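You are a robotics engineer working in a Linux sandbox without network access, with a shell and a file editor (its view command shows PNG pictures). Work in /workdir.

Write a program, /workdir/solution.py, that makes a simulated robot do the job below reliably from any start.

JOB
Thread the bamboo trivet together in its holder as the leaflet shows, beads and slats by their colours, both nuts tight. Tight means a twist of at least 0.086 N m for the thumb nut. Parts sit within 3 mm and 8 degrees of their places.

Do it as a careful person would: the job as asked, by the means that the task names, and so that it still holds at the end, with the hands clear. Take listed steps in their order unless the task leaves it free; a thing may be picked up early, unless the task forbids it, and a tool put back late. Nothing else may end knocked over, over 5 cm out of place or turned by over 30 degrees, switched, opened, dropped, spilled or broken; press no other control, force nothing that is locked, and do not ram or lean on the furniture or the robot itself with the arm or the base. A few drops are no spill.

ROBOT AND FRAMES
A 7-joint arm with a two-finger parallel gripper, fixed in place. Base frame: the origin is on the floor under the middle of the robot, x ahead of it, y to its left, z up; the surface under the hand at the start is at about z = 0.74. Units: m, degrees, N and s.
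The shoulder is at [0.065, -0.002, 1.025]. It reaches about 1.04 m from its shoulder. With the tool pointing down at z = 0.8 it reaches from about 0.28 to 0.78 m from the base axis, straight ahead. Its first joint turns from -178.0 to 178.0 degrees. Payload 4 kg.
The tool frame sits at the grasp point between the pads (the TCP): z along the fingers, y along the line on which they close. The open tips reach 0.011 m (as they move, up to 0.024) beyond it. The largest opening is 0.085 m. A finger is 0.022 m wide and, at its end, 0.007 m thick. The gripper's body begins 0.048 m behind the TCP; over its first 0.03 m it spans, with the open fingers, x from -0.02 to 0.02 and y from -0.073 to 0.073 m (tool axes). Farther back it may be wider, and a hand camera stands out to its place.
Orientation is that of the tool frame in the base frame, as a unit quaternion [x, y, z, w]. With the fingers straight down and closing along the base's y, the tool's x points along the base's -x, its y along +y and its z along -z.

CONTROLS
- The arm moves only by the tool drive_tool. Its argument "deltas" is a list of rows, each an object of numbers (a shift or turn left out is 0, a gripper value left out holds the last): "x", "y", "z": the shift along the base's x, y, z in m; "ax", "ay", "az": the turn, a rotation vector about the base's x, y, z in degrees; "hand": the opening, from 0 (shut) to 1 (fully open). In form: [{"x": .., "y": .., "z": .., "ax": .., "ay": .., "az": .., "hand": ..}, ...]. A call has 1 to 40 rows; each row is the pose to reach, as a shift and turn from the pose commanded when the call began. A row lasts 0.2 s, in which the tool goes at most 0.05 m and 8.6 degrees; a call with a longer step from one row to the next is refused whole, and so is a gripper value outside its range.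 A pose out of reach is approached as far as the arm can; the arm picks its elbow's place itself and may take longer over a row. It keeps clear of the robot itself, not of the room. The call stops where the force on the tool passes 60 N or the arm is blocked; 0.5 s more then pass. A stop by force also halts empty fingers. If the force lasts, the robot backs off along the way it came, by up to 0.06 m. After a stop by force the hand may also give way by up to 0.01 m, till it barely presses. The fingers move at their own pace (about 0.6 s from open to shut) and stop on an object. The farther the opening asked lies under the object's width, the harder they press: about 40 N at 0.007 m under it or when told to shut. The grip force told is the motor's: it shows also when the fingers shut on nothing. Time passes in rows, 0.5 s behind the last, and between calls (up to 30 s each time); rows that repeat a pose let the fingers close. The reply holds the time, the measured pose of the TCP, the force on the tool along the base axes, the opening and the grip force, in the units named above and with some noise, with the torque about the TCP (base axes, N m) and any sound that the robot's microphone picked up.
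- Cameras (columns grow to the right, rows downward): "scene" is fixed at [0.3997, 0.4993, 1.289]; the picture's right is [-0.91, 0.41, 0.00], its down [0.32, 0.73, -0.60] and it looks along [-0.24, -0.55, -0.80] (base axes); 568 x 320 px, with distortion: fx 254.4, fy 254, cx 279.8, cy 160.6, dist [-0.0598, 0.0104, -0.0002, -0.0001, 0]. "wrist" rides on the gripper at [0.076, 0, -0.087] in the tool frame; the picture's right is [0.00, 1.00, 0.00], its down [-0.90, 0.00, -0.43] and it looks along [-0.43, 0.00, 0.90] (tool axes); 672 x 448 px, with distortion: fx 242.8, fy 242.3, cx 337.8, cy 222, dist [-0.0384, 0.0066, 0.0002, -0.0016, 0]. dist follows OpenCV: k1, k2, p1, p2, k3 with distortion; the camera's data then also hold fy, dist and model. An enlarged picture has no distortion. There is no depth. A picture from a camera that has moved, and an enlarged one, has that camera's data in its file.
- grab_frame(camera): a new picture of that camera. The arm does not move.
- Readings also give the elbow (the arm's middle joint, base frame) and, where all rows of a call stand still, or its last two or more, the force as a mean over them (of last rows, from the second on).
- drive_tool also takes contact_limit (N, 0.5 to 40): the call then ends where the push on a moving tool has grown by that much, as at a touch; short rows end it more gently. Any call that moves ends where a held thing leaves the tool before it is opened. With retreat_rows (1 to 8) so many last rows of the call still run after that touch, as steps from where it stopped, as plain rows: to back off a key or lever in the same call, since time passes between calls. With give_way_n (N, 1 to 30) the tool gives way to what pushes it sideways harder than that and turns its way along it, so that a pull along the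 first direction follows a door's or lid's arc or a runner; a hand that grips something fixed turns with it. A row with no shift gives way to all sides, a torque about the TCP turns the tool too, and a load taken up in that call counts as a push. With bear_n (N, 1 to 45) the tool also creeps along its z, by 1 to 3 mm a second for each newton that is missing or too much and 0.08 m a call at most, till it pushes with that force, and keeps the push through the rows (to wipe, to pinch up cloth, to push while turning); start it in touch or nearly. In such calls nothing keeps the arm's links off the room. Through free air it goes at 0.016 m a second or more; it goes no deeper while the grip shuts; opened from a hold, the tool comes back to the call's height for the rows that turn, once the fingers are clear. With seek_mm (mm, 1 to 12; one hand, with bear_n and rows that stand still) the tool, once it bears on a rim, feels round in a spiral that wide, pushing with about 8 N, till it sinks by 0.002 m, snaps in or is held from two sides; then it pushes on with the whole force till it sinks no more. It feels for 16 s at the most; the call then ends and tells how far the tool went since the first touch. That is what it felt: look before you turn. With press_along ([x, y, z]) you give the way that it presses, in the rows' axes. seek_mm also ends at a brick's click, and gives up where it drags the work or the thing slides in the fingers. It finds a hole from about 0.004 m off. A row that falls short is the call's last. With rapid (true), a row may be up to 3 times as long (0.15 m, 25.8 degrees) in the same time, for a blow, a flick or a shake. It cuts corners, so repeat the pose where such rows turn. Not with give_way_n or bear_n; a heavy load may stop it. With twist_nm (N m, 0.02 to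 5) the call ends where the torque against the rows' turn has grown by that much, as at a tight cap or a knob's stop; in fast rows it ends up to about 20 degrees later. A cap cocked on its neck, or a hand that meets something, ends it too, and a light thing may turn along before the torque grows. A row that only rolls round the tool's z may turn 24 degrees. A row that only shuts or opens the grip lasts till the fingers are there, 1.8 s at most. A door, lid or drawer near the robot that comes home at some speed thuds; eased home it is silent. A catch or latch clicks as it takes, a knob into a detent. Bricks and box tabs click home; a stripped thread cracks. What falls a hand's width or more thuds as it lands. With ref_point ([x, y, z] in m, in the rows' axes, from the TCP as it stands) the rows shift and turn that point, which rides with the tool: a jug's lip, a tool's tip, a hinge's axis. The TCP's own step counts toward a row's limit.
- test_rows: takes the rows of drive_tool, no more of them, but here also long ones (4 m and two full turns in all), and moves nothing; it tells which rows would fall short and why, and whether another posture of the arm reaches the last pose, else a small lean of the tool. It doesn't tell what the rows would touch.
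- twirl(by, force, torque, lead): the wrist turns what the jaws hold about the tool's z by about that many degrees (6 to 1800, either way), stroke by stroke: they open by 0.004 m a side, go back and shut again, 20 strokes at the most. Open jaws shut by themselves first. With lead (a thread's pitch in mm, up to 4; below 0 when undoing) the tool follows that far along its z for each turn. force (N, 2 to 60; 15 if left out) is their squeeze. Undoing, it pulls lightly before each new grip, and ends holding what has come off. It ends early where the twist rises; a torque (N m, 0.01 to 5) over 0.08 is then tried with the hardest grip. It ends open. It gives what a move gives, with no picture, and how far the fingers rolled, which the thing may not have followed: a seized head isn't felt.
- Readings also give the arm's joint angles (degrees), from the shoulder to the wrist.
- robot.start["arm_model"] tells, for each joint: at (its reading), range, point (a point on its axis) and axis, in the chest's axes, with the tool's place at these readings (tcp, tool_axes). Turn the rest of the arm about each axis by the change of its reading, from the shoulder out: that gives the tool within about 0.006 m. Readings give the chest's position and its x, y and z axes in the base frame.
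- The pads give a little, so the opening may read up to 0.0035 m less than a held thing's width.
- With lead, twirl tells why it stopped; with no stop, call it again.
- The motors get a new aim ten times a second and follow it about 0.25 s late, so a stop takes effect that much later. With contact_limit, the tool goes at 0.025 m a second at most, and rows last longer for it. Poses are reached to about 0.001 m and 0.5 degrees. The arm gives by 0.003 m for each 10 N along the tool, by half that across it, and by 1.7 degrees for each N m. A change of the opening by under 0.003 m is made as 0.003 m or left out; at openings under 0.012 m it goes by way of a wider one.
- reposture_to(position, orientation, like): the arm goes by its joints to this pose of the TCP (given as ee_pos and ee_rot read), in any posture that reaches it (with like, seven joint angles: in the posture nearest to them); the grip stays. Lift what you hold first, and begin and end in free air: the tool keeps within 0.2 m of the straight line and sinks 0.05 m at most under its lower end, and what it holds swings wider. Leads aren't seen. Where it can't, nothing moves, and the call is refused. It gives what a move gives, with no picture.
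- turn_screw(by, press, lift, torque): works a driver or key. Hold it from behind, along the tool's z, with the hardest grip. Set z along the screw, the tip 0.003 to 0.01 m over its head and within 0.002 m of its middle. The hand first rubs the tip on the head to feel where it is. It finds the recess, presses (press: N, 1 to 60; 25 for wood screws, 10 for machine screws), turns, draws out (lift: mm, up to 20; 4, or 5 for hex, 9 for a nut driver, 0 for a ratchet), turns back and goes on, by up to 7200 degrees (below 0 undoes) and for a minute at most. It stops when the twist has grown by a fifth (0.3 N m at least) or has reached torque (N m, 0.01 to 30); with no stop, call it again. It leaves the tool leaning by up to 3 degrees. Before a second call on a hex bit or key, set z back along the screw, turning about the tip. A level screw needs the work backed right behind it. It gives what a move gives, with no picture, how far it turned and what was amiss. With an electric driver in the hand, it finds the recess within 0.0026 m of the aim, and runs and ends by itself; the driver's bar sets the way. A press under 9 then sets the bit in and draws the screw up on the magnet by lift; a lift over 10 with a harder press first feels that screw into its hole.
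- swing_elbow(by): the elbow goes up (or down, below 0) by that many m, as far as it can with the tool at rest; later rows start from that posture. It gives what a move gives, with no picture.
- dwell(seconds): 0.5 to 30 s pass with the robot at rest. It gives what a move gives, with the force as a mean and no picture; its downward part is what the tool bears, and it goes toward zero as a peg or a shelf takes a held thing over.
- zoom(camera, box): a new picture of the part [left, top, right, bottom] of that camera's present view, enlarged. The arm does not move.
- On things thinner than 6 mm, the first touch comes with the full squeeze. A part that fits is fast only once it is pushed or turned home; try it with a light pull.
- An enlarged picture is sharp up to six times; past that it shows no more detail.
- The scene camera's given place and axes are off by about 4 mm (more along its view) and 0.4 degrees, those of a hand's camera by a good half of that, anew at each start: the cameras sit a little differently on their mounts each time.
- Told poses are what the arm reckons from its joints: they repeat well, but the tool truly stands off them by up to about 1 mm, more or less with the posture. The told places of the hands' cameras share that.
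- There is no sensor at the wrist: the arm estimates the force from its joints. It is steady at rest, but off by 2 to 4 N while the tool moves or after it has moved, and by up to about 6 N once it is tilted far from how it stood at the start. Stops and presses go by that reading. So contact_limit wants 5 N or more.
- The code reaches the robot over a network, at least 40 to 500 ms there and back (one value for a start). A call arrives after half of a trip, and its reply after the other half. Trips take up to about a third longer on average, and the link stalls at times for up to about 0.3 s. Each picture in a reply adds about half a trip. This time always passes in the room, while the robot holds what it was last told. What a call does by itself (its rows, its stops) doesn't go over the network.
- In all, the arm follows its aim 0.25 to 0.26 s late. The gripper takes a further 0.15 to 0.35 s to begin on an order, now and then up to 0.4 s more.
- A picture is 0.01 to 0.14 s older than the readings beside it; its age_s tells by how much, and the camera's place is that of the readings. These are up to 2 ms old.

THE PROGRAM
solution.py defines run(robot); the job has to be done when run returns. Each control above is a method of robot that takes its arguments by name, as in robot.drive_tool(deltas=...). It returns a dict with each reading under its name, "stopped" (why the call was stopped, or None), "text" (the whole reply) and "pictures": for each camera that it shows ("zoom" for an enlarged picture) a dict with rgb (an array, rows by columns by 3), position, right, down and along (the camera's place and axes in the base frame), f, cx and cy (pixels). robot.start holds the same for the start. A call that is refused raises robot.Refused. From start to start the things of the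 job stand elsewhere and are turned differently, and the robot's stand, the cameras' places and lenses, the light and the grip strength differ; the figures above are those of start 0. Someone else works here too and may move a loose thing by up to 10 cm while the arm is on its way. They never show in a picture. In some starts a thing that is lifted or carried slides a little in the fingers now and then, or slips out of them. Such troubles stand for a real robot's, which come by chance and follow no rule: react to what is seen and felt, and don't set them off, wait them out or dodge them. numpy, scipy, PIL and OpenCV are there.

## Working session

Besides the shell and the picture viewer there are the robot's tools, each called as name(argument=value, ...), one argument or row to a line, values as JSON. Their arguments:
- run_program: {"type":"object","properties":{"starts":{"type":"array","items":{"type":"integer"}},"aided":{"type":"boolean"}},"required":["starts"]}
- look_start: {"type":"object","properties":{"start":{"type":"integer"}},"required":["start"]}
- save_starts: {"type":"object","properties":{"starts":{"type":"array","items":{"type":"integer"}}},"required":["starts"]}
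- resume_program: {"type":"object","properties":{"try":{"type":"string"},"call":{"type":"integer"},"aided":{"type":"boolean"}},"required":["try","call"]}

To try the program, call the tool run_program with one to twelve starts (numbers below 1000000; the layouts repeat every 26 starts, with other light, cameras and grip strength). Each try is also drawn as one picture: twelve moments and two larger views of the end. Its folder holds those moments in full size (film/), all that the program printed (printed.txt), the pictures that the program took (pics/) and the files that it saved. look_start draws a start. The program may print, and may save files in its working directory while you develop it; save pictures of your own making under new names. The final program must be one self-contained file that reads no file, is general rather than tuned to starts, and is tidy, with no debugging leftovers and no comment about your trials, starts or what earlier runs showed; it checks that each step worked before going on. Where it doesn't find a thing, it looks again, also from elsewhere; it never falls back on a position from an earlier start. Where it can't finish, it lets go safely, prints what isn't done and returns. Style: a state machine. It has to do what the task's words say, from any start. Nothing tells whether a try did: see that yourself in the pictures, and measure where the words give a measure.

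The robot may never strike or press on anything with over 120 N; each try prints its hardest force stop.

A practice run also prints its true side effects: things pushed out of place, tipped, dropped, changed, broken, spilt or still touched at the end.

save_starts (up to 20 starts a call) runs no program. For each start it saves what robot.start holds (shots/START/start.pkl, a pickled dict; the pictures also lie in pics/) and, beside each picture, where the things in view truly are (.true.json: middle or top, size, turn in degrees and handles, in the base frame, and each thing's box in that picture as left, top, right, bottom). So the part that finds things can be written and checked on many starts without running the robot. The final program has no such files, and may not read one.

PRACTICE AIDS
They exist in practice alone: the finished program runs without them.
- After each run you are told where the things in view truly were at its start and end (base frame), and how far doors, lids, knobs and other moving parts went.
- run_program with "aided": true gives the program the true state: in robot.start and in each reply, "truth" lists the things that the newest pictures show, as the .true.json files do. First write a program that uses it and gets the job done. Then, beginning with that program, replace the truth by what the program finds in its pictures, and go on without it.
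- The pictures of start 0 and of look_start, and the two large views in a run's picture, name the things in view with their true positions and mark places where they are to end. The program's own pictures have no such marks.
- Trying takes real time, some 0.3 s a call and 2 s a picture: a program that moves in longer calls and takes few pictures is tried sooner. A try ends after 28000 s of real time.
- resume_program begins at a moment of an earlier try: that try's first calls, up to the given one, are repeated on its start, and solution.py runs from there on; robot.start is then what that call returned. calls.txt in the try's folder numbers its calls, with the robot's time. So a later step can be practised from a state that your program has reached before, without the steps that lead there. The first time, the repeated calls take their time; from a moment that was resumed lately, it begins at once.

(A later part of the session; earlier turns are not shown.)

```bash
cd /workdir/dev && cat src/g_job.py
```

```text
# -------------------------------------------------------------------------- the state machine

STATIONS = ((0.48, 0.14, 5), (0.66, 0.14, 25), (0.66, -0.40, 25), (0.48, -0.40, 5))   # camera's x, y; tilt
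STATION_SHIFTS = ((0.0, 0.0), (-0.05, 0.06), (0.05, -0.06), (-0.08, -0.12), (0.02, 0.14))
SURVEY_HEIGHT = TABLE + 0.45
TILES = [(u, v, u + 207, v + 138) for u in (141, 327) for v in (0, 120)]
PADS_BOX = (192, 200, 480, 392)

LOWEST_RELEASE = {**dict.fromkeys(BEADS, ROD_TIP - 0.1105), **dict.fromkeys(SLATS, ROD_TIP - 0.071)}
CIRCLES = ((0.002, 0.0), (0.002, 0.5), (0.0025, -0.5), (0.003, 0.0))               # radius; turn of the part
PITCH = 0.0008
THREAD_TURNS = 2160
TWIST, LEAST_TWIST = 0.13, 0.10    # both over the 0.086 N m that count as tight
SETBACKS_PER_PART = 12


class State(Enum):
    CALIBRATE = auto()
    SURVEY = auto()
    CHOOSE = auto()
    EXAMINE = auto()
    APPROACH = auto()
    TAKE = auto()
    PARK = auto()
    ALIGN = auto()
    THREAD = auto()
    SET_NUT = auto()
    TIGHTEN = auto()
    CHECK = auto()
    RECOVER = auto()
    RETIRE = auto()
    END = auto()


class Assembly:
    """Each state has a method of its name, which returns the next state."""

    def __init__(self, robot):
        self.robot = robot
        self.arm, self.bench = Arm(robot), Bench()
        self.planner = Planner(self.arm, self.bench)
        self.todo = [(kind, side) for kind in LEAFLET_STEPS for side in ((0,) if kind in SLATS else (-1, 1))]
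        self.surveys = self.setbacks = self.approaches = self.alignments = 0
        self.part = None           # the loose part that is being fetched
        self.hold = None           # how it is to be taken
        self.grip = None           # its pose in the tool frame, once it is held
        self.line = None           # its pose in line with the rods, at the height of their tips
        self.released = False      # whether it has been let go on the rods
        self.rolled = 0.0          # how far a nut has been turned

    def run(self):
        state = State.CALIBRATE
        while state is not State.END:
            dbg('STATE', state.name, self.todo[:1])  #D
            try:
                state = getattr(self, state.name.lower())()
            except (Mishap, self.robot.Refused) as trouble:
                print(f"{state.name.lower()}: {trouble}")
                dbg('MISHAP', trouble)  #D
                self.setbacks += 1
                if state is State.RETIRE:
                    state = State.END
                else:
                    state = State.RECOVER if self.setbacks < SETBACKS_PER_PART else State.RETIRE
        missing = ", ".join(kind for kind, _ in self.todo)
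        print(f"Not done: {missing}." if missing else "The trivet is threaded and both nuts are tight.")

    @property
    def kind(self):
        return self.todo[0][0]

    @property
    def seat(self):
        """Where the middle of the present part is to end."""
        on_frame = self.bench.frame.place(self.todo[0][1] * ROD_OFFSET * X)
        return at_height(on_frame, self.bench.stack_top + HALF[self.kind][2])

    def tool_at(self, p, yaw):
        """The tool pose that has the held part upright at this place."""
        return level(p, yaw) @ self.grip.inverse()

    def on_line(self, underside, turned=0.0):
        """The tool pose that has the held part in line with the rods, its underside at this height."""
        middle = at_height(self.line.p, underside + HALF[self.kind][2])
        return self.tool_at(middle, heading(self.line.r[:, 0]) + turned)

    def underside(self):
        return (self.arm.pose @ self.grip).p[2] - HALF[self.kind][2]

    def go(self, goal, opening=None):
        load = Box(self.grip, HALF[self.kind]) if self.arm.holding else None
        self.arm.go(goal, opening, self.planner.crossing_height(goal, load))

    def expect_held(self):
        if not self.arm.holding:
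            raise Mishap(f"the {self.kind} is not in the fingers")

    # ---- looking round

    def station(self, x, y, tilt, yaw=0.0):
        dx, dy = STATION_SHIFTS[self.surveys % len(STATION_SHIFTS)]
        rotation = attitude(yaw, tilt)
        return Pose(np.array([x + dx, y + dy, SURVEY_HEIGHT]) - rotation @ self.arm.mount.p, rotation)

    def calibrate(self):
        """Learns how the camera sits on its mount from where it sees the open finger pads."""
        self.arm.reposture(self.station(*STATIONS[0]))
        results = []
        for station in STATIONS:
            self.arm.go(self.station(*station), FULL_OPENING)
            view, tool = self.arm.zoom(PADS_BOX), self.arm.pose
            sight = unit(tool.p - view.camera.p)
            guesses = [tool.shifted(depth * sight) for depth in np.linspace(-0.012, 0.012, 25)]
            score, seen = search(pads_outline, guesses, [view], 0.009, np.eye(3), [sight], (2.0, 1.2), 3, view.camera.r[:, 2])
            results.append((score, view.camera.inverse() @ tool @ seen.inverse() @ view.camera))
            dbg('pads', score, results[-1][1].p * 1000)  #D
            if score > 0.85:
                break
        self.arm.mount_error = max(results, key=score_of)[1]
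        return State.SURVEY

    def survey(self):
        """Maps the leaflet, the board, the holder and all loose parts, each time from other places."""
        bench, views = self.bench, []
        self.arm.go(self.station(0.60, 0.14, 52, 15), FULL_OPENING)
        bench.leaflet = find_leaflet(self.arm.wide_look()) or bench.leaflet
        for station in STATIONS:
            self.arm.go(self.station(*station))
            views += [self.arm.zoom(tile) for tile in TILES]
        self.surveys += 1
        if not bench.leaflet:
            raise Mishap("the leaflet was not found")
        bench.frame = bench.frame or find_frame(TopView(views, bench.leaflet_boxes()), views)
        if not bench.frame:
            raise Mishap("the holder was not found")
        top = TopView(views, bench.leaflet_boxes() + bench.holder_boxes())
        bench.board = find_board(top, views, bench) or bench.board
        if not bench.board:
            raise Mishap("the bead board was not found")
        bench.parts = find_slats(top, views, bench)
        bench.parts += find_small_parts(views, bench, bench.large_boxes())
        dbg('frame', bench.frame.p, heading(bench.frame.r[:, 0]), *bench.parts)  #D
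        return State.CHOOSE

    def look_closely(self):
        """Renews what is known of the small parts round the present one; returns the picture."""
        place = self.part.pose.p
        view = self.arm.look(place, 0.038)
        seen = find_small_parts([view], self.bench, self.bench.large_boxes())
        self.bench.parts = seen + [
            part for part in self.bench.parts if part is not self.part
            and all(gap(part.pose.p, new.pose.p) > 0.011 for new in seen)]
        self.part = next((part for part in seen if part.kind == self.kind and gap(part.pose.p, place) < 0.011), None)
        dbg('close', *seen)  #D
        return view

    def look_again(self):
        """Measures the present part once more; returns whether it still lies as it did."""
        part = self.part
        view = self.arm.look(part.pose.p, HALF[part.kind][0] + 0.025)
        guesses = [Pose(part.pose.p, turn(yaw * Z) @ part.pose.r) for yaw in np.linspace(-6, 6, 13)]
        part.score, part.pose = search(OUTLINE[part.kind], guesses, [view], 0.009, turns=[Z])
        dbg('again', part)  #D
        return part.score > 0.45

    # ---- fetching a part

    def choose(self):
        self.approaches += 1
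        if self.approaches > 3 * SETBACKS_PER_PART:
            return State.RETIRE
        choice = self.planner.pick([part for part in self.bench.parts if part.kind == self.kind])
        if not choice:
            raise Mishap(f"no {self.kind} was found within reach")
        self.part, self.hold = choice
        dbg('chosen', self.part, attitude_angles(self.hold.tool.r), self.hold.opening)  #D
        return State.EXAMINE if self.kind not in SLATS and self.part.turns_needed == 1 else State.APPROACH

    def replan(self):
        """Plans the hold anew for the part as it was last seen; returns whether there is one."""
        choice = self.planner.pick([self.part])
        if choice:
            self.hold = choice[1]
        return bool(choice)

    def examine(self):
        """Looks slantwise at the end of a lying bead or nut, to be sure which way it points."""
        middle, axis = self.part.pose.p, self.part.pose.r[:, 2]
        eyes = [middle + 0.13 * turn(side * Z) @ axis + 0.2 * Z for side in (0, 180, 35, -35, 145, -145)]
        self.go(self.planner.vantage(middle, eyes), 0.04)
        view = self.look_closely()
        if not self.part:
            return State.CHOOSE
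        if self.kind == NUT:
            if abs(self.part.pose.r[:, 2] @ unit(view.camera.p - middle)) < 0.3:
                return State.CHOOSE
            self.part.pose = with_closed_end(self.part.pose, view)
        return State.APPROACH if self.replan() else State.CHOOSE

    def approach(self):
        """Hovers over the part and measures it from there, till the hand is in place to go down."""
        for _ in range(3):
            self.go(self.hold.hover, self.hold.opening)
            before, planned = self.part.pose, self.hold
            if self.kind in SLATS or self.part.turns_needed == 1:
                if not self.look_again():
                    raise Mishap(f"the {self.kind} is no longer where it was")
            else:
                sure = self.part.score > 0.5
                view = self.look_closely()
                if not self.part or self.part.turns_needed == 1:
                    return State.SURVEY if sure and not self.part else State.CHOOSE
                if self.kind == NUT:
                    self.part.pose = with_closed_end(self.part.pose, view)
            self.hold = Hold(self.part.pose @ before.inverse() @ planned.tool, planned.opening)
            if not self.planner.fits(self.hold, self.bench.obstacles(apart_from=self.part), 0.0005) and not self.replan():
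                return State.CHOOSE
            if gap(self.hold.tool.p, planned.tool.p) < 0.008 and np.trace(self.hold.tool.r.T @ planned.tool.r) > 2.98:
                return State.TAKE
        return State.CHOOSE

    def take(self):
        arm, hold, part = self.arm, self.hold, self.part
        arm.move(hold.tool.shifted(0.022 * Z))
        if arm.move(hold.tool, step=0.005, limit=8):
            if arm.pose.p[2] > hold.tool.p[2] + 0.003:
                raise Mishap(f"the fingers met something beside the {self.kind}")
            arm.move(arm.aim.shifted(0.0015 * Z))
        arm.shut()
        self.bench.parts = [other for other in self.bench.parts if other is not part]
        self.expect_held()
        yaw, tilt, _ = attitude_angles(hold.tool.r)
        level_axis = part.pose.r[:, np.argmin(np.abs(part.pose.r[2]))]
        along_pads = turn(wrap(yaw - heading(level_axis), 90) * Z) @ part.pose.r
        rotation = attitude(yaw, tilt).T @ (along_pads if part.turns_needed else turn(yaw * Z))
        self.grip = Pose(arm.pose.local(part.pose.p) * (1, 0, 1), rotation)
        self.alignments = 0
        arm.move(hold.hover, step=0.015)
        self.expect_held()
        return State.ALIGN if not part.turns_needed and self.held_well() else State.PARK

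    def held_well(self):
        """Whether the part sits in the fingers as it must for threading."""
        ideal = grasp(Part(self.kind, level((0, 0, 0))), 0, WORKING_TILT[self.kind]).inverse()
        return (np.linalg.norm(self.grip.p - ideal.p) < (0.008 if self.kind in SLATS else 0.005)
                and angle_between(self.grip.r[:, 2], ideal.r[:, 2]) < 3)

    def measure_grip(self):
        """Finds the held part in the fingers, where it may have slid; returns whether it was made out."""
        self.expect_held()
        tool, outline = self.arm.pose, OUTLINE[self.kind]
        expected = tool @ self.grip
        view = self.arm.look(expected.p, 1.6 * HALF[self.kind][0])
        hinge, sight = tool.r[:, 1], unit(expected.p - view.camera.p)
        slants, turns = (range(-18, 19, 3), [hinge]) if self.kind in SLATS else ([0], [])
        guesses = [Pose(expected.p + depth * sight, turn(slant * hinge) @ expected.r)
                   for slant in slants for depth in (-0.004, 0.0, 0.004)]
        score, pose = search(outline, guesses, [view], 0.008, np.eye(3), turns, keep=4, normal=sight)
        dbg('held', score, tool.local(pose.p) * 1000, angle_between(pose.r[:, 2], expected.r[:, 2]))  #D
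        if self.kind in SLATS:
            views = [self.arm.look(pose.place((side * 0.062, 0, 0.010)), 0.02) for side in (1, -1)]
            score, pose = fit(outline, pose, views, np.eye(3), [hinge, Z], (6.0, 3.0, 1.5))
            dbg('held', score, tool.local(pose.p) * 1000, angle_between(pose.r[:, 2], expected.r[:, 2]))  #D
        if score > 0.45:
            self.grip = tool.inverse() @ (with_closed_end(pose, view) if self.kind == NUT else pose)
        return score > 0.45

    def park(self):
        """Sets the held part down on a free spot, turned so that it can be taken better."""
        parking = self.planner.parking(self.kind, self.grip)
        if not parking:
            raise Mishap(f"no room to set the {self.kind} down")
        part, hold = parking
        dbg('parking', part, attitude_angles(hold.tool.r))  #D
        self.go(hold.hover)
        self.expect_held()
        self.arm.move(hold.tool, step=0.004, limit=6)
        self.arm.open_to(hold.opening)
        self.arm.move(hold.hover, step=0.015)
        self.bench.parts.append(part)
        return State.CHOOSE

    # ---- putting it on

    def sight_rod(self, side, yaw, offsets):
        """Measures a rod's tip with the held part beside it, so that the camera's errors cancel."""
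        tip = at_height(self.bench.frame.place(side * ROD_OFFSET * X), ROD_TIP)
        views = []
        for offset in offsets:
            self.arm.move(self.tool_at(level(tip, yaw).place((*offset, HALF[self.kind][2] + 0.012)), yaw))
            views.append(self.arm.look(tip, 0.01))
        score, pose = search(rod_outline, [level(tip)], views, 0.007, np.eye(3)[:1 + len(views)])
        dbg('rod', score, (pose.p - tip) * 1000)  #D
        if score < 0.4:
            raise Mishap("the rod's tip was not made out")
        return pose.p

    def align(self):
        """Brings the part to the rods and measures both with the hand in the same attitude."""
        self.alignments += 1
        if self.alignments > 2:
            return State.PARK
        along = heading(self.bench.frame.r[:, 0])
        if self.kind in SLATS:
            yaw = along - 180
        elif self.kind == NUT:
            yaw = along - 70
        else:
            yaw = self.planner.threading_yaw(self.tool_at, self.seat, along - 90 + np.array([0, -15, 15, -30, 30]))
        self.go(self.arm.above(self.tool_at(self.seat, yaw)))
        if not (self.measure_grip() and self.held_well()):
            return State.PARK
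        if self.kind in SLATS:
            left, right = (self.sight_rod(side, yaw, [(-ROD_OFFSET, -0.018)]) for side in (1, -1))
            self.line = level((left + right) / 2, heading(right - left))
            self.bench.frame = level(at_height(self.line.p, FRAME_TOP), heading(left - right))
        else:
            offsets = [(-0.014, 0.024), (-0.014, -0.024)] if self.kind == NUT else [(-0.019, 0.0)]
            self.line = level(self.sight_rod(self.todo[0][1], yaw, offsets), yaw)
        return State.SET_NUT if self.kind == NUT else State.THREAD

    def circle(self, radius, turned):
        """Leads the part round in a small circle, bearing lightly, so that it slips off an edge."""
        middle = self.on_line(self.underside() - 0.001, turned)
        self.arm.move(*(middle.shifted(radius * turn(angle * Z) @ X) for angle in range(0, 361, 30)), middle)

    def thread(self):
        """Feeds the part over the tips and past the step below the thread, and lets it down."""
        arm = self.arm
        arm.move(self.on_line(ROD_TIP + 0.012), self.on_line(ROD_TIP + 0.003), step=0.01)
        circles = list(CIRCLES)
        while arm.move(self.on_line(ROD_SHOULDER - 0.006), step=0.003, limit=6) or self.underside() > ROD_SHOULDER - 0.003:
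            self.expect_held()
            dbg('caught', self.underside())  #D
            if self.underside() > ROD_SHOULDER + 0.006:
                raise Mishap(f"the {self.kind} met the rod's tip")
            if not circles:
                raise Mishap(f"the {self.kind} catches on the rod")
            self.circle(*circles.pop(0))
        self.expect_held()
        self.released = True
        release = self.on_line(self.bench.stack_top + 0.001)
        release.p[2] = max(release.p[2], LOWEST_RELEASE[self.kind])
        arm.move(release, step=0.006, limit=12)
        dbg('let go', (arm.pose.p[2] - release.p[2]) * 1000)  #D
        arm.open_to(0.026)
        arm.rise()
        return State.CHECK

    def set_nut(self):
        """Sets the nut on the rod's tip and gives it half a turn about its own axis."""
        arm, tip = self.arm, self.line.p[2]
        arm.move(self.on_line(tip + 0.012), self.on_line(tip + 0.003), step=0.01)
        arm.move(self.on_line(tip - 0.008), step=0.002, limit=6)
        self.expect_held()
        start = self.underside()
        dbg('sunk', True, (tip - start) * 1000)  #D
        if not 0.0012 < tip - start < 0.0055:
            # Turning back first makes sure that the thread lets go of the nut.
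            arm.move(*(self.on_line(start + PITCH * angle / 120, angle) for angle in range(15, 91, 15)))
            raise Mishap("the nut did not sink onto the rod")
        self.released, self.rolled = True, 180
        arm.move(*(self.on_line(start - PITCH * angle / 360, -angle) for angle in range(20, 181, 20)))
        arm.open_to(0.023)
        return State.TIGHTEN

    def twirl(self, **arguments):
        """Centres the open fingers on the nut and turns it; returns how far, and whether the twist rose."""
        height = self.seat[2] + 0.021 + PITCH * max(THREAD_TURNS - self.rolled, 0) / 360
        around = Pose(at_height(self.line.p, height), attitude(attitude_angles(self.arm.aim.r)[0]))
        self.arm.move(self.arm.above(around, self.arm.aim.p[2]), around, step=0.01)
        reply = self.arm.call("twirl", **arguments)
        self.arm.aim = self.arm.pose
        return abs(reply["fingers rolled"]), "torque asked" in (reply["stopped"] or "")

    def tighten(self):
        """Runs the nut down till a fresh grip meets the full twist at once."""
        for _ in range(8):
            twist = TWIST if self.rolled < THREAD_TURNS + 700 else LEAST_TWIST
            angle, resisted = self.twirl(by=1800, torque=twist, lead=1000 * PITCH)
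            self.rolled += angle
            dbg('rolled', self.rolled, resisted)  #D
            if resisted and angle < 45:
                break
        else:
            raise Mishap("the nut has not come tight")
        if self.rolled < 0.7 * THREAD_TURNS:
            self.twirl(by=-min(self.rolled + 360, 1800), lead=-1000 * PITCH)
            self.released = False
            raise Mishap("the nut jammed before it was down")
        self.arm.rise(SWING_HEIGHT)
        self.arm.reposture(Pose(self.arm.aim.p, attitude(self.arm.bearing(self.seat))))
        return State.CHECK

    def check(self):
        """Looks from the side whether the part sits in its place."""
        kind, seat = self.kind, self.seat
        for sides in ((150, 120, 30), (-30, 30, 0)):
            eyes = [seat + 0.16 * turn(side * Z) @ X + rise * Z for rise in (0.2, 0.26, 0.32) for side in sides]
            self.go(self.planner.vantage(seat, eyes), 0.04)
            view = self.arm.look(seat, HALF[kind][0] + 0.015)
            score, pose = search(OUTLINE[kind], [Pose(seat, self.bench.frame.r)], [view], 0.005)
            dbg('seat', score, closure(OUTLINE[kind], pose, view), (pose.p - seat) * 1000)  #D
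            if score > 0.35:
                if self.todo.pop(0)[1] >= 0:
                    self.bench.stack_top += 2 * HALF[kind][2]
                self.setbacks = self.approaches = 0
                self.released = False
                return State.CHOOSE if self.todo else State.RETIRE
        self.released = False
        raise Mishap(f"the {kind} is not in its place")

    # ---- trouble, and the end

    def recover(self):
        """Draws the hand straight up and takes up the work where it now stands."""
        arm = self.arm
        arm.call("dwell", seconds=1)
        if (self.released or not arm.holding) and arm.reply["grip_width"] < 0.02:
            arm.open_to(0.024)
        if arm.aim.p[2] < TRAVEL_HEIGHT - HOVER:
            arm.move(arm.aim.shifted(HOVER * Z), step=0.01)
        arm.rise()
        if arm.holding:
            return State.PARK if self.part.turns_needed else State.ALIGN
        if self.released:
            return State.TIGHTEN if self.kind == NUT else State.CHECK
        return State.SURVEY

    def retire(self):
        """Puts down whatever is held and takes the hand clear."""
        if self.arm.holding:
            self.park()
        if self.bench.frame:
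            self.arm.go(Pose(at_height(self.bench.frame.p - 0.17 * X, TRAVEL_HEIGHT + 0.03), attitude(0, 25)))
        return State.END


def run(robot):
    Assembly(robot).run()
```

```bash
cd /workdir/dev && cat src/b_outline.py src/c_view.py
```

```text
# ----------------------------------------------------------------------------------- outlines
# An outline function takes the eye's place in the thing's own frame and returns the edges that
# show from there, as an array of short segments (count x 2 ends x 3).

def stroke(a, b, count):
    ends = np.linspace(np.asarray(a, float), np.asarray(b, float), count + 1)
    return np.stack([ends[:-1], ends[1:]], axis=1)


def ring(radius, z, x=0.0, count=40):
    angles = np.linspace(0, 2 * np.pi, count + 1)
    radius = radius / np.cos(np.pi / count)
    ends = np.column_stack([x + radius * np.cos(angles), radius * np.sin(angles), np.full(count + 1, z)])
    return np.stack([ends[:-1], ends[1:]], axis=1)


def faces_eye(rim, eye):
    middle = rim.mean(axis=1)[:, :2]
    return np.sum((eye[:2] - middle) * middle, axis=1) > 0


def flanks(eye, radius, low, high, count=8):
    """The two lines that bound an upright cylinder's wall."""
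    distance = np.hypot(eye[0], eye[1])
    if distance <= 1.5 * radius:
        return []
    angles = np.arctan2(eye[1], eye[0]) + np.array([1, -1]) * np.arccos(radius / distance)
    return [stroke((x, y, low), (x, y, high), count)
            for x, y in zip(radius * np.cos(angles), radius * np.sin(angles))]


def cylinder_edges(eye, radius, half, top_rings=(), bottom_rings=(), rounding=0.00015):
    edges = flanks(eye, radius, -0.9 * half, 0.9 * half)
    rim_radius = radius - rounding * bool(edges)
    for side, rings in ((1, top_rings), (-1, bottom_rings)):
        rim = ring(rim_radius, side * (half - rounding))
        if side * eye[2] > half:
            edges += [rim] + [ring(r, side * (half - depth), count=24) for r, depth in rings]
        else:
            edges.append(rim[faces_eye(rim, eye)])
    return np.concatenate(edges)


def box_edges(eye, half, centre=(0.0, 0.0, 0.0), spacing=0.003):
    half, eye = np.asarray(half), eye - centre
    edges = [np.zeros((0, 2, 3))]
    for along, (a, b) in enumerate(((1, 2), (0, 2), (0, 1))):
        for sa, sb in product((1, -1), repeat=2):
            if sa * eye[a] > half[a] or sb * eye[b] > half[b]:
                ends = np.zeros((2, 3))
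                ends[:, a], ends[:, b], ends[:, along] = sa, sb, (-1, 1)
                edges.append(stroke(*(ends * half + centre), max(6, int(2 * half[along] / spacing))))
    return np.concatenate(edges)


def bead_outline(eye):
    mouth = ((0.0030, 0.001),)
    return cylinder_edges(eye, 0.007, 0.007, mouth, mouth)


def nut_outline(eye):
    return cylinder_edges(eye, 0.0073, 0.00675)


def slat_outline(eye):
    face = 0.010 * np.sign(eye[2])
    holes = [ring(0.0033, face, x, 20) for x in (ROD_OFFSET, -ROD_OFFSET) if abs(eye[2]) > 0.010]
    return np.concatenate([box_edges(eye, (0.079, 0.007, 0.010))] + holes)


def board_outline(eye):
    return box_edges(eye, BOARD_HALF, spacing=0.006)


def frame_outline(_eye):
    return box_edges(Z, HALF[PALE] * (1, 1, 0))


def rods_outline(eye):
    """Both rods as they stand on the frame."""
    feet = np.outer((1, -1), ROD_OFFSET * X)
    return np.concatenate([line + foot for foot in feet for line in flanks(eye - foot, 0.0025, 0.005, 0.13, 30)])


def leaflet_outline(eye):
    return box_edges(eye, LEAFLET_HALF, spacing=0.01)


def rod_outline(eye):
    """A rod's end, with the origin in the middle of its flat tip."""
    collar = ring(0.0025, -0.0018, count=32)
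    hidden = faces_eye(collar, eye) & (np.hypot(eye[0], eye[1]) > 0.3 * eye[2])
    return np.concatenate([ring(0.0015, 0.0, count=24), collar[~hidden]]
                          + flanks(eye, 0.0025, -0.022, -0.002, 10))


def pads_outline(_eye):
    """The edges of the fully opened finger pads that the wrist camera sees, in the tool frame."""
    near, far, tip, rear = 0.0115, -0.0105, 0.0071, -0.0272
    edges = []
    for inner, strip, outer in np.outer((1, -1), (0.04255, 0.04404, 0.04904)):
        edges += 3 * [stroke((near, strip, tip), (near, outer, tip), 8)]
        edges += [stroke((near, strip, rear), (near, outer, rear), 8)]
        edges += [stroke((x, y, rear), (x, y, tip - 0.003), 20) for x, y in ((near, outer), (near, strip), (far, inner))]
    return np.concatenate(edges)


OUTLINE = {CREAM: bead_outline, BLACK: bead_outline, NUT: nut_outline, DARK: slat_outline, PALE: slat_outline}


# ----------------------------------------------------------------------------------- pictures

def blur(image, sigma):
    return cv2.GaussianBlur(image, (0, 0), sigma)


def pick(image, pixels, outside=0.0):
    """Interpolated values of an image at a list or a grid of (column, row) places."""
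    grid = np.ascontiguousarray(pixels if pixels.ndim == 3 else pixels[None], np.float32)
    values = cv2.remap(image, grid, None, cv2.INTER_LINEAR, borderValue=(outside,) * 4)
    return values if pixels.ndim == 3 else values[0]


def slopes(tone, sigma):
    """The three entries of the colour structure tensor."""
    smooth = blur(tone, sigma)
    gx, gy = (cv2.Sobel(smooth, cv2.CV_32F, dx, 1 - dx, scale=1 / 8) for dx in (1, 0))
    return (gx * gx).sum(axis=2), (gy * gy).sum(axis=2), (gx * gy).sum(axis=2)


class View:
    """A picture without distortion, with the pose of its camera (x right, y down, z ahead)."""

    TO_TONE = np.array([[1 / 3, 1 / 3, 1 / 3], [1, -1, 0], [0, 1, -1]], np.float32)

    def __init__(self, rgb, camera, f, centre):
        self.rgb, self.camera, self.f, self.centre = rgb, camera, f, np.array(centre, float)
        self.size = np.array(rgb.shape[1::-1])
        self.tone = np.log(rgb.astype(np.float32) + 20) @ self.TO_TONE.T   # light, red, yellow
        self.tone -= np.median(self.tone[::4, ::4], axis=(0, 1))
        self._fields = {}

    def project(self, points):
        q = self.camera.local(points)
        return self.f * q[..., :2] / np.maximum(q[..., 2:], 1e-3) + self.centre

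    def ray(self, pixel):
        return self.camera.r @ unit(np.append((np.asarray(pixel) - self.centre) / self.f, 1.0))

    def on_plane(self, pixel, point, normal=Z):
        ray = self.ray(pixel)
        return self.camera.p + ray * ((point - self.camera.p) @ normal) / (ray @ normal)

    def holds(self, pixels, margin=2):
        return np.all((pixels >= margin) & (pixels <= self.size - 1 - margin), axis=-1)

    def shows(self, point, radius=0.0):
        return bool(self.holds(self.project(point), 2 + radius / self.pixel_size(point)))

    def pixel_size(self, point):
        return max(self.camera.local(point)[2], 1e-3) / self.f

    def blurs(self, point):
        """A coarse and a fine smoothing, in pixels, that suit edges at this point."""
        fine = max(1.0, 0.00018 / self.pixel_size(point))
        return 2 * fine, fine

    def tones(self, points):
        pixels = self.project(points)
        pixels = pixels[self.holds(pixels)]
        return pick(self.tone, pixels) if len(pixels) else np.zeros((0, 3))

    def uncovered(self, boxes, margin):
        """An image that is 0 where one of the boxes shows and 1 elsewhere."""
        mask = np.ones(self.rgb.shape[:2], np.float32)
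        for box in boxes:
            hull = cv2.convexHull(np.clip(self.project(box.corners(margin)), -2e4, 2e4).astype(np.int32))
            cv2.fillConvexPoly(mask, hull, 0)
        return mask

    def field(self, sigma):
        """Edge directions as doubled angles, about one long on clear edges whatever their contrast."""
        if sigma not in self._fields:
            xx, yy, xy = slopes(self.tone, sigma)
            energy = xx + yy
            norm = 0.5 * energy + blur(energy, 2.0 * sigma) + 3.0 * np.percentile(energy[::3, ::3], 40) + 1e-9
            self._fields[sigma] = np.dstack([(xx - yy) / norm, 2 * xy / norm]).astype(np.float32)
        return self._fields[sigma]

    def trace(self, segments):
        """Middles, doubled normal directions and lengths of segments in this picture."""
        ends = self.project(segments)
        dx, dy = (ends[:, 1] - ends[:, 0]).T
        square = dx * dx + dy * dy + 1e-9
        return ends.mean(axis=1), np.column_stack([dy * dy - dx * dx, -2 * dx * dy]) / square[:, None], square ** 0.5

    def support(self, segments, sigma):
        """How much of the segments' length lies on edges, and how much of it is in view."""
        middles, directions, lengths = self.trace(segments)
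        lengths = lengths * self.holds(middles)
        return lengths @ np.sum(pick(self.field(sigma), middles) * directions, axis=1), lengths.sum()


def closure(outline, pose, view):
    """How well the weaker half of the outline lies on edges: about 1 if wholly, 0 if not at all."""
    middles, directions, lengths = view.trace(pose.place(outline(pose.local(view.camera.p))))
    agreement = np.minimum(np.sum(pick(view.field(view.blurs(pose.p)[1]), middles) * directions, axis=1), 1)
    sectors = (np.arctan2(*(middles - view.project(pose.p)).T) // (np.pi / 4) % 8).astype(int)
    return np.sort(np.bincount(sectors, lengths * agreement, 8) / (np.bincount(sectors, lengths, 8) + 1e-9))[:4].mean()


def slide(outline, pose, view, reach, sigma=1.5, normal=Z):
    """Tries every shift within reach across the normal; returns the best score and pose."""
    middles, directions, lengths = view.trace(pose.place(outline(pose.local(view.camera.p))))
    origin = view.project(pose.p)
    steps = int(np.ceil(reach / view.pixel_size(pose.p)))
    cells = np.round(middles).astype(int)
    low, span = cells.min(axis=0), np.ptp(cells, axis=0) + 1
    stencil = np.zeros((span[1], span[0], 2), np.float32)
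    np.add.at(stencil, tuple((cells - low).T[::-1]), directions * (lengths / lengths.sum())[:, None])
    shift = np.float32([[1, 0, steps - low[0]], [0, 1, steps - low[1]]])
    window = cv2.warpAffine(view.field(sigma), shift, tuple(map(int, span + 2 * steps)), flags=cv2.INTER_NEAREST)
    _, score, _, best = cv2.minMaxLoc(cv2.matchTemplate(window, stencil, cv2.TM_CCORR))
    return score, Pose(view.on_plane(origin + best - steps, pose.p, normal), pose.r)


def fit(outline, pose, views, shifts=(X, Y), turns=(), sigmas=(2.5, 1.2)):
    """Refines a pose along and about the given axes; returns the score and the pose."""
    shifts, turns = np.reshape(shifts, (-1, 3)), np.reshape(turns, (-1, 3))
    count = len(shifts) + len(turns)
    for sigma in sigmas:
        edges = [outline(pose.local(v.camera.p)) for v in views]

        def moved(q, start=pose):
            return Pose(start.p + 0.001 * q[:len(shifts)] @ shifts, turn(q[len(shifts):] @ turns) @ start.r)

        def pixels(q):
            return np.concatenate([v.project(moved(q).place(e[:, 0])) for v, e in zip(views, edges)])

        def misfit(q):
            trial = moved(q * scale)
            sums = np.sum([v.support(trial.place(e), sigma) for v, e in zip(views, edges)], axis=0)
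            return -sums[0] / max(sums[1], 1.0)

        rest = pixels(np.zeros(count))
        scale = np.array([sigma / max(np.linalg.norm(pixels(q) - rest, axis=1).mean(), 0.1) for q in np.eye(count)])
        simplex = np.vstack([np.zeros(count), 0.8 * np.eye(count)])
        best = optimize.minimize(misfit, simplex[0], method="Nelder-Mead",
                                 options={"initial_simplex": simplex, "xatol": 0.04, "fatol": 1e-3})
        pose = moved(best.x * scale)
    return -best.fun, pose


def search(outline, guesses, views, reach, shifts=(X, Y), turns=(), sigmas=None, keep=2, normal=Z):
    """Slides every guess over the first picture and refines the best ones; returns a score and a pose."""
    sigmas = sigmas or views[0].blurs(guesses[0].p)
    rough = sorted((slide(outline, guess, views[0], reach, sigmas[0], normal) for guess in guesses), key=score_of)
    return max((fit(outline, pose, views, shifts, turns, sigmas) for _, pose in rough[-keep:]), key=score_of)


def score_of(result):
    return result[0]
```

```bash
cd /workdir/dev && cat src/d_find.py src/z_dev.py; cat ed.py s1.py s2.py r1.py; cat lg.py
```

```text
# ----------------------------------------------------------------------------- finding things

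class TopView:
    """The table from above, pieced together from several pictures and sorted by colour."""

    CELL = 0.002

    def __init__(self, views, tall_things):
        x, y = np.meshgrid(np.arange(0.24, 1.04, self.CELL), np.arange(-0.84, 0.56, self.CELL))
        self.points = np.dstack([x, y, np.full_like(x, TABLE + 0.018)])
        tone, nearest = np.zeros(self.points.shape, np.float32), np.full(x.shape, np.inf)
        for view in views:
            pixels = view.project(self.points)
            distance = np.linalg.norm(self.points - view.camera.p, axis=2)
            better = (distance < nearest) & (pick(view.uncovered(tall_things, 0.006), pixels) > 0.99)
            tone[better], nearest[better] = pick(view.tone, pixels)[better], distance[better]
        tone = blur(tone, 0.7)
        self.colours = np.argmin([np.linalg.norm((tone - t) * (0.25, 1.5, 1.0), axis=2) for t in TONES.values()], axis=0)

    def mask(self, name):
        return (self.colours == list(TONES).index(name)).astype(np.float32)

    def share(self, name, points):
        return pick(self.mask(name), (points - self.points[0, 0])[:, :2] / self.CELL).mean()

    def bars(self, name, half, count):
        """Poses of the rectangles of this half size that are filled best with a colour."""
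        mask = self.mask(name)
        reach = int(np.hypot(*half[:2]) / self.CELL) + 1
        around = self.points[:2 * reach + 1, :2 * reach + 1] - self.points[reach, reach]
        yaws = np.arange(0, 180, 4)
        stamps = [np.float32(Box(level((0, 0, 0), yaw), half).distance(around) <= 0) for yaw in yaws]
        for _ in range(count):
            peaks = [cv2.minMaxLoc(cv2.filter2D(mask, -1, stamp / stamp.sum()))[1::2] for stamp in stamps]
            (filled, (column, row)), yaw = max(zip(peaks, yaws))
            if filled < 0.45:
                return
            pose = level(self.points[row, column], yaw)
            mask[Box(pose, half).distance(self.points) < 0.006] = 0
            yield pose


def showing(views, box):
    return [view for view in views if view.holds(view.project(box.corners())).any()]


def find_leaflet(view):
    leaning = Pose(turn(LEAFLET_LEAN * Y) @ Z * LEAFLET_HALF[2], turn(LEAFLET_LEAN * Y))
    guesses = [level((x, y, TABLE), yaw) @ leaning
               for x, y, yaw in product((0.74, 0.79, 0.84), np.arange(0.05, 0.55, 0.05), range(-12, 13, 6))]
    score, pose = search(leaflet_outline, guesses, [view], 0.03, turns=[Z], sigmas=(4.0, 2.0, 1.2), keep=8)
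    return pose if score > 0.5 else None


def find_board(top, views, bench):
    for guess in top.bars("board", BOARD_HALF, 3):
        if bench.covers(guess.p):
            guess.p[2] = TABLE + BOARD_HALF[2]
            seen = showing(views, Box(guess, BOARD_HALF))
            return fit(board_outline, guess, seen, turns=[Z], sigmas=(6, 2.5, 1.2))[1]
    return None


def find_frame(top, views):
    """The upper face of the pale slat that is set in the holder and bears the rods, with x pointing left."""
    beside = np.array(list(product(np.linspace(-0.07, 0.07, 15), (-0.022, -0.015, 0.015, 0.022), [0])))
    found = [(0.75, None)]
    for guess in top.bars(PALE, HALF[PALE], 6):
        in_holder = top.share("holder", guess.place(beside)) + 0.5 * top.share("shade", guess.place(beside))
        guess = level(at_height(guess.p, FRAME_TOP), heading(guess.r[:, 0]) % 180)
        seen = showing(views, Box(guess, HALF[PALE]))
        pose = fit(frame_outline, guess, seen, turns=[Z], sigmas=(4, 2.5, 1.2))[1]
        found.append((0.5 * in_holder + fit(rods_outline, pose, seen)[0], pose))
        dbg('frame?', in_holder, found[-1][0])  #D
    return max(found, key=score_of)[1]


def find_slats(top, views, bench):
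    found = []
    for kind in SLATS:
        for guess in top.bars(kind, HALF[kind], 4):
            if bench.covers(guess.p):
                seen = showing(views, Box(guess, HALF[kind]))
                score, pose = max((fit(slat_outline, bench.rest(kind, guess.p, guess.r @ turn(roll * X)), seen,
                                       turns=[Z], sigmas=(4, 2.5, 1.2)) for roll in (0, 90)), key=score_of)
                if score > 0.3:
                    found.append(Part(kind, pose, score))
    return found


def spots(view, boxes):
    """Places outside the boxes where edges of all directions meet within a bead's width."""
    size = 0.005 / view.pixel_size(view.on_plane(view.size / 2, TABLE * Z))
    xx, yy, xy = (blur(entry, size) for entry in slopes(view.tone, size / 5))
    weaker = size * np.sqrt(np.maximum((xx + yy) / 2 - np.hypot((xx - yy) / 2, xy), 0))
    peaks = (weaker == ndimage.maximum_filter(weaker, int(2 * size))) & (weaker > 0.035)
    rows, columns = np.nonzero(peaks * view.uncovered(boxes, 0.003))
    return [view.on_plane(pixel, (TABLE + 0.011) * Z) for pixel in zip(columns, rows)]


def small_kind(view, p):
    """Tells beads and nuts apart by their colour as against their surroundings."""
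    own = np.median(view.tones(p + ring(0.005, 0.004).mean(axis=1)), axis=0)
    around = np.median(view.tones(p + ring(0.016, 0.0).mean(axis=1)), axis=0)
    if own[2] - around[2] > 0.38:
        return NUT
    return BLACK if own[0] - around[0] < -0.33 else CREAM


def identify(view, place, bench):
    """The bead or nut, upright or lying, that fits the picture best near a place."""
    def postures(kind):
        for surface in bench.surfaces(place):
            p = view.on_plane(view.project(place), (surface + HALF[kind][2]) * Z)
            lying = [Pose(at_height(p, surface + HALF[kind][0]), turn(yaw * Z) @ turn(90 * Y))
                     for yaw in range(0, 180, 10)]
            for guesses, turns in (([level(p)], []), (lying, [Z])):
                pose = search(OUTLINE[kind], guesses, [view], 0.008, turns=turns)[1]
                yield closure(OUTLINE[kind], pose, view) - 40 * bench.conflict(pose.p, surface), pose

    score, best = max(postures(CREAM), key=score_of)
    if not view.shows(best.p, 0.009):
        return None
    kind = small_kind(view, best.p)
    if kind == NUT:
        score, best = max(postures(NUT), key=score_of)
    return Part(kind, best, score)


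def find_small_parts(views, bench, boxes):
    sightings = [identify(view, place, bench) for view in views for place in spots(view, boxes)
                 if bench.covers(place) and view.shows(place, 0.008)]
    found = []
    for part in sorted(filter(None, sightings), key=lambda part: -part.score):
        if part.score > 0.33 and all(box.distance(part.pose.p) > 0.004 for box in boxes + [f.box for f in found]):
            found.append(part)
    return found


def with_closed_end(nut, view):
    """The nut's pose with z toward its closed end, judged by the end that faces the camera."""
    side = np.sign(nut.local(view.camera.p)[2])
    middle, face = (np.median(view.tones(nut.place(ring(r, side * HALF[NUT][2]).mean(axis=1)))[:, 0])
                    for r in (0.0018, 0.0042))

    def mouth(_eye):
        return ring(0.0028, side * HALF[NUT][2], count=24)

    is_open = middle < face - 0.15 and slide(mouth, nut, view, 0.001, view.blurs(nut.p)[0])[0] > 0.4
    return nut if is_open == (side < 0) else Pose(nut.p, nut.r @ turn(180 * X))


class Bench:
    """What is known of the table and the things on it."""

    def __init__(self):
        self.leaflet = self.board = self.frame = None
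        self.parts = []
        self.stack_top = FRAME_TOP

    def covers(self, p):
        """Whether a place belongs to this workplace, which lies around the holder."""
        ahead, left = (p - self.frame.p)[:2]
        return -0.34 < ahead and p[0] < 1.01 and -0.48 < left < 0.70

    def conflict(self, p, surface):
        """How far a small part on this surface would stand within the board, or out over its edge."""
        outside = Box(self.board, BOARD_HALF + Z).distance(p)
        return max(0.0, 0.006 - outside if surface == TABLE else outside - 0.001)

    def surfaces(self, p):
        """The heights on which a part at about this place may rest."""
        return [surface for surface in (TABLE, BOARD_TOP) if self.conflict(p, surface) < 0.01]

    def rest(self, kind, p, rotation):
        """The pose of a part that rests at this place, turned so."""
        return Pose(at_height(p, self.surfaces(p)[0] + HALF[kind][np.argmax(np.abs(rotation[2]))]), rotation)

    def leaflet_boxes(self):
        back = unit(at_height(self.leaflet.r[:, 0], 0))
        prop = Box(level(at_height(self.leaflet.p + 0.06 * back, TABLE + 0.06), heading(back)), (0.06, 0.21, 0.06))
        return [Box(self.leaflet, LEAFLET_HALF), prop]

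    def holder_boxes(self):
        def standing(p, half, top):
            return Box(Pose(at_height(p, (TABLE + top) / 2), self.frame.r), (*half[:2], (top - TABLE) / 2))

        rods = [standing(self.frame.place(side * ROD_OFFSET * X), (0.003, 0.003), ROD_TIP) for side in (1, -1)]
        return rods + [standing(self.frame.p, HOLDER_HALF, TABLE + 0.012),
                       standing(self.frame.p, (0.092, 0.020), FRAME_TOP),
                       standing(self.frame.p, HALF[PALE], self.stack_top)]

    def board_boxes(self):
        pegs = product(np.linspace(-0.09, 0.09, 5), (-0.025, 0.025), [0.007])
        return [Box(self.board, BOARD_HALF)] + [Box(level(self.board.place(p)), (0.0015, 0.0015, 0.003)) for p in pegs]

    def borders(self):
        """The walls to the right and behind, and the neighbour's things to the left."""
        y = self.frame.p[1]
        return [Box(level((0.6, y - 0.59, 1.2)), (1.0, 0.1, 0.6)), Box(level((1.13, y, 1.2)), (0.1, 2.0, 0.6)),
                Box(level((0.6, y + 1.01, TABLE)), (0.4, 0.3, 0.12))]

    def large_boxes(self):
        return self.leaflet_boxes() + self.holder_boxes() + [part.box for part in self.parts if part.kind in SLATS]

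    def obstacles(self, apart_from=None):
        loose = [part.box for part in self.parts if part is not apart_from]
        return loose + self.holder_boxes() + self.board_boxes() + self.leaflet_boxes() + self.borders()




import pickle, time
from PIL import Image
np.set_printoptions(precision=2, suppress=True, linewidth=200)
LIMIT = 1700
LOG = open('log.txt', 'w')
def fmt(a):
    if isinstance(a, Part): return f"<{a.kind} {np.round(a.pose.p*1000,1).tolist()} t{a.turns_needed} h{heading(a.pose.r[:, 2 if a.kind not in SLATS else 0]):.0f} s{a.score:.2f}>"
    return f'{a:.4g}' if isinstance(a, (float, np.floating)) else str(a)
def dbg(*a): print(*map(fmt, a), file=LOG, flush=True)
class Spy:
    def __init__(s, robot): s.r = robot; s.start = robot.start; s.Refused = robot.Refused; s.n = 0; s.meta = {}; s.job = None; s.last = dict(robot.start)
    def __getattr__(s, name):
        def f(**k):
            r = getattr(s.r, name)(**k); s.n += 1; s.last.update(r)
            if s.last['clock'] > LIMIT: raise TimeoutError
            known = ('clock', 'ee_pos', 'ee_rot', 'wrist_force', 'mean force', 'torque', 'grip_width', 'grip_force', 'joint angles', 'elbow', 'joints allow', 'chest')
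            if name in ('zoom', 'grab_frame'):
                p = list(r['pictures'].values())[-1]; n = f'p{s.n:03d}'; Image.fromarray(p['rgb']).save(n + '.jpg', quality=95, subsampling=0)
                s.meta[n] = dict(p, rgb=None, state={k: v for k, v in s.last.items() if k not in ('pictures', 'truth')}, truth=r.get('truth'))
                T = [t for t in r.get('truth') or [] if np.linalg.norm(np.array(t['centre']) - s.last['ee_pos']) < .075 and t['name'] in HALF]
                dbg(f'  #{s.n}', name, *[(t['name'], t['centre'], t['yaw'], t['tilt']) for t in T])
            else:
                e = attitude_angles(Rotation.from_quat(r['ee_rot']).as_matrix())
                dbg(f'  #{s.n}', r['clock'], name[:5], len(k.get('deltas', [])), np.round(np.array(r['ee_pos']) * 1000, 1).tolist(), e.round(1).tolist(), 'F', r['wrist_force'], 'w', r['grip_width'], r['grip_force'], 'q', [int(a) for a in r['joint angles']], *[l[:260] for l in r['text'].split('\n') if not l.startswith(known)])
            return {k: v for k, v in r.items() if k != 'truth'}
        return f
def run(robot):
    spy = Spy(robot)
    try:
        if 'RESUME' in globals(): RESUME(spy)
        else:
            spy.job = Assembly(spy)
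            if 'SETUP' in globals(): SETUP(spy.job)
            spy.job.run()
    except TimeoutError: print('DEV LIMIT')
    finally:
        j = spy.job
        spy.meta['mount'] = (j.arm.mount_error.p, j.arm.mount_error.r)
        spy.meta['bench'] = [q and (q.p, q.r) for q in (j.bench.leaflet, j.bench.board, j.bench.frame)]
        pickle.dump(spy.meta, open('data.pkl', 'wb'))
import re
def sub(f,a,b):
    p='/workdir/dev/src/'+f;s=open(p).read();assert s.count(a)==1,(f,s.count(a),a[:60]);open(p,'w').write(s.replace(a,b))
def setdef(f,name,new):
    """replace a top-level def/class or a method (new carries its own indentation)"""
    p='/workdir/dev/src/'+f;s=open(p).read();m=list(re.finditer(r'^( *)(def|class) '+name+r'\b',s,re.M));assert len(m)==1,(name,len(m));m=m[0]
    n=len(m[1]);e=re.compile(r'\n+(?=^ {0,%d}[^ \n)])|\n*\Z'%n,re.M).search(s,m.end())
    if new: s=s[:m.start()]+new.strip('\n')+s[e.start():]
    else: s=s[:m.start()].rstrip('\n')+s[e.start():]
    open(p,'w').write(s)
def SETUP(job): job.todo = job.todo[:3]
def SETUP(job): job.todo = [job.todo[0], job.todo[2]]
def RESUME(spy):
    spy.job = job = Assembly.__new__(Assembly); job.bench = Bench()
    st = dict(spy.start)
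    if 'arm_model' not in st: st['arm_model'] = {'point': [[0.06, 0, 0], [0, 0, 0]]}
    if 'wrist' not in st.get('pictures', {}): st['pictures'] = spy.r.grab_frame(camera='wrist')['pictures']
    spy.start = st; arm = job.arm = Arm(spy)
    grip = Pose(np.array([-.0071, 0, .0215]), attitude(0, 37).T)
    def at(d, z, slant): return Pose(np.array([.540 + d[0], -.230 + d[1], z + .007]), turn(slant * Y)) @ grip.inverse()
    def under(): return (arm.pose @ grip).p[2] - .007
    arm.move(arm.aim.shifted(.004 * Z))
    for mode in ('circle', 'star', 'seek'):
        for d, slant in (((0, 0), 0), ((.001, 0), 0), ((-.0015, 0), 0), ((0, .001), 0), ((0, -.0015), 0), ((.001, .001), 4), ((-.001, .001), -4)):
            d = np.array(d)
            arm.move(at(d, ROD_SHOULDER + .004, slant), step=.004)
            n = 0
            while arm.move(at(d, ROD_SHOULDER - .006, slant), step=.003, limit=6) and n < 2:
                n += 1; z = under() - .001; R = .001 + .001 * n
                if mode == 'circle': arm.move(*(at(d + R * turn(a * Z)[:2, 0], z, slant) for a in range(0, 361, 30)), at(d, z, slant))
                if mode == 'star': arm.move(*(at(d + R * turn(a * Z)[:2, 0], z, slant) for a in range(0, 721, 144)), at(d, z, slant), step=.0015)
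                if mode == 'seek':
                    arm.call('drive_tool', deltas=[{}] * 3, bear_n=4, seek_mm=3, press_along=[0, 0, -1]); arm.aim = arm.pose
            print(mode, d, slant, n, round(under(), 4), arm.reply['clock'])
            arm.move(at((0, 0), ROD_SHOULDER + .004, 0), step=.01)
import sys,glob,re
# lg.py run [a b] : condensed log, or the full lines of calls a..b
d=glob.glob(f'/workdir/runs/{sys.argv[1]}')[0];L=open(d+'/log.txt').read().split('\n')
if len(sys.argv)>2:
    a,b=int(sys.argv[2]),int(sys.argv[3]);n=0;W=int(sys.argv[4]) if len(sys.argv)>4 else 170
    for l in L:
        m=re.match(r'  #(\d+)',l)
        if m:n=int(m[1])
        if a<=n<=b:
            l=l.replace('the force on the tool changed by as much as was asked','TOUCH').replace('stopped in row','row').replace(', ',' ').replace("'",'');l=re.sub('; the commanded.*','',l)
            if W<170: l=re.sub(r' q \[.*?\]','',l)
            print(l.strip()[:W])
else:
    n=0;t=0;cur=None;o=''
    for l in L:
        m=re.match(r'  #(\d+) ([\d.]+)?',l)
        if m: n=int(m[1]);t=float(m[2] or t);continue
        w=l.split(' ')
        if w[0]=='STATE':
            k=' '.join(w[2:])
            if k!=cur: cur=k;o+=f"\n#{n} {t:.0f}s {re.sub(r'[^a-z0-9 -]','',k)}:"
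            if w[1] in('SURVEY','PARK','EXAMINE'): o+=f' {w[1]}@{n}'
        elif w[0]=='MISHAP': o+=f" !{n}[{re.sub(';.*|stopped in row ','',l[7:])[:40]}]"
        elif w[0]=='held': o+=f' h{float(w[1]):.2f}'
        elif w[0]=='caught': o+='x'
        elif w[0]=='seat': o+=f' s{float(w[1]):.2f}'
        elif w[0]=='sunk': o+=f' sunk{w[1][0]}{w[2]}'
        elif w[0]=='rolled': o+=f' r{w[1]}{w[2][0]}'
    print(o)
```

```bash
cd /workdir/dev && python3 - <<'E'
import glob,re
for d in sorted(glob.glob('/workdir/runs/021_*')):
    try: L=open(d+'/log.txt').read().split('\n')
    except: continue
    o=''
    for l in L:
        w=l.split(' ')
        if w[0]=='STATE' and w[1]=='THREAD': o+=' | '+('S' if 'slat' in l else 'c' if 'cream' in l else 'b')
        if w[0]=='caught': o+=f' {(float(w[1])-.896)*1000:.1f}'
        if l.startswith('let go') and float(w[2])>2: o+=f' LET{float(w[2]):.0f}'
    print(d[-8:],o)
E
grep -n "let go" /workdir/runs/021_start4/log.txt; python3 lg.py 021_start4
```

```text
1_start1  | c | c -0.2 | S -0.8 | b | b 0.0 | S -0.1 | c | c 0.8 | S -1.1 | b | b | S
_start10  | c | c 0.2 | S | b | b | S -3.3 | c | c 0.4 | S | b -0.5 | b -0.8 | S
_start11  | c | c LET125 | S | b | b -0.5 | S | c -0.4 | c | S | b | b -0.8 | S -2.0
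_start12  | c | c 0.5 | S 0.7 | b -0.2 | b 0.3 | S 0.9 0.9 0.4 | c | c | S -0.9 | b -0.3 | b -0.1 | S
_start14  | c 0.4 | c 0.4 | S -0.2 | b 0.2 | b | S | c 0.5 | c | S -0.7 | b 0.3 | b -0.4 | S -0.1 -1.9
_start17  | c | c 1.1 | S | b | b | S | c 0.1 | c | S | b -0.1 | b 0.6 | S -1.3
1_start2  | c | c | S | b -0.5 | b | S -2.8 | c -0.2 | c | S -3.0 | b | b | S
1_start3  | c 0.5 | c 0.2 | S | b | b | S 1.0 | c | c 0.5 | S | b | b -0.3 | S
1_start4  | c -0.4 | c | S | b -0.3 | b | S -1.7 -2.7 LET77 | c -0.3 | c | S 0.3 | b | b | S
1_start5  | c | c | S | b 0.2 | b 0.8 | S 0.4 | c | c | S 1.1 | b -0.3 | b 0.4 | S -1.1
1_start7  | c | c 0.5 | S | b | b 1.4 | S | c | c 0.9 | S -0.7 -1.1 LET43 | b 0.3 | b 0.0 | S
1_start8  | c -1.7 -1.8 | c | S -0.1 | b -1.3 | b -0.7 | S -0.7 | c -0.5 | c -0.4 | S -0.8 | b -0.7 | b | S
59:let go -0.3
88:let go -0.5
125:let go 0.1
200:let go -0.25
229:let go 0.1008
270:let go 77.38
310:let go -0.03552
344:let go 0.1088
387:let go -0.15
419:let go 0.5979
456:let go -0.4195
517:let go -0.4832

#0 0s cream bead -1: SURVEY@3 h0.71x s0.62
#45 96s cream bead 1: h0.77 s0.62
#62 131s dark slat 0: h0.78 h0.97 s0.79
#85 173s black bead -1: !90[the black bead is not in the fingers] SURVEY@94 h0.90x s0.58
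#138 282s black bead 1: h0.87 s0.61
#155 316s pale slat 0: h0.76 h0.99xx s0.28 s0.42
#183 366s cream bead -1: h0.81x s0.68
#210 423s cream bead 1: h0.79 s0.64
#232 473s dark slat 0: h0.75 h0.93x s0.78
#256 516s black bead -1: h0.86 s0.59
#280 563s black bead 1: h0.87 s0.65
#304 615s pale slat 0: PARK@311 h0.80 h0.99 s0.89
#341 694s thumb nut -1: h0.89 sunkT3.779 r1150F r2040F r2184T r2186T s0.75
#370 923s thumb nut 1: h0.89 sunkT3.233 r1140F r2040F r2184T r2186T s0.73
#399 1152s :
```

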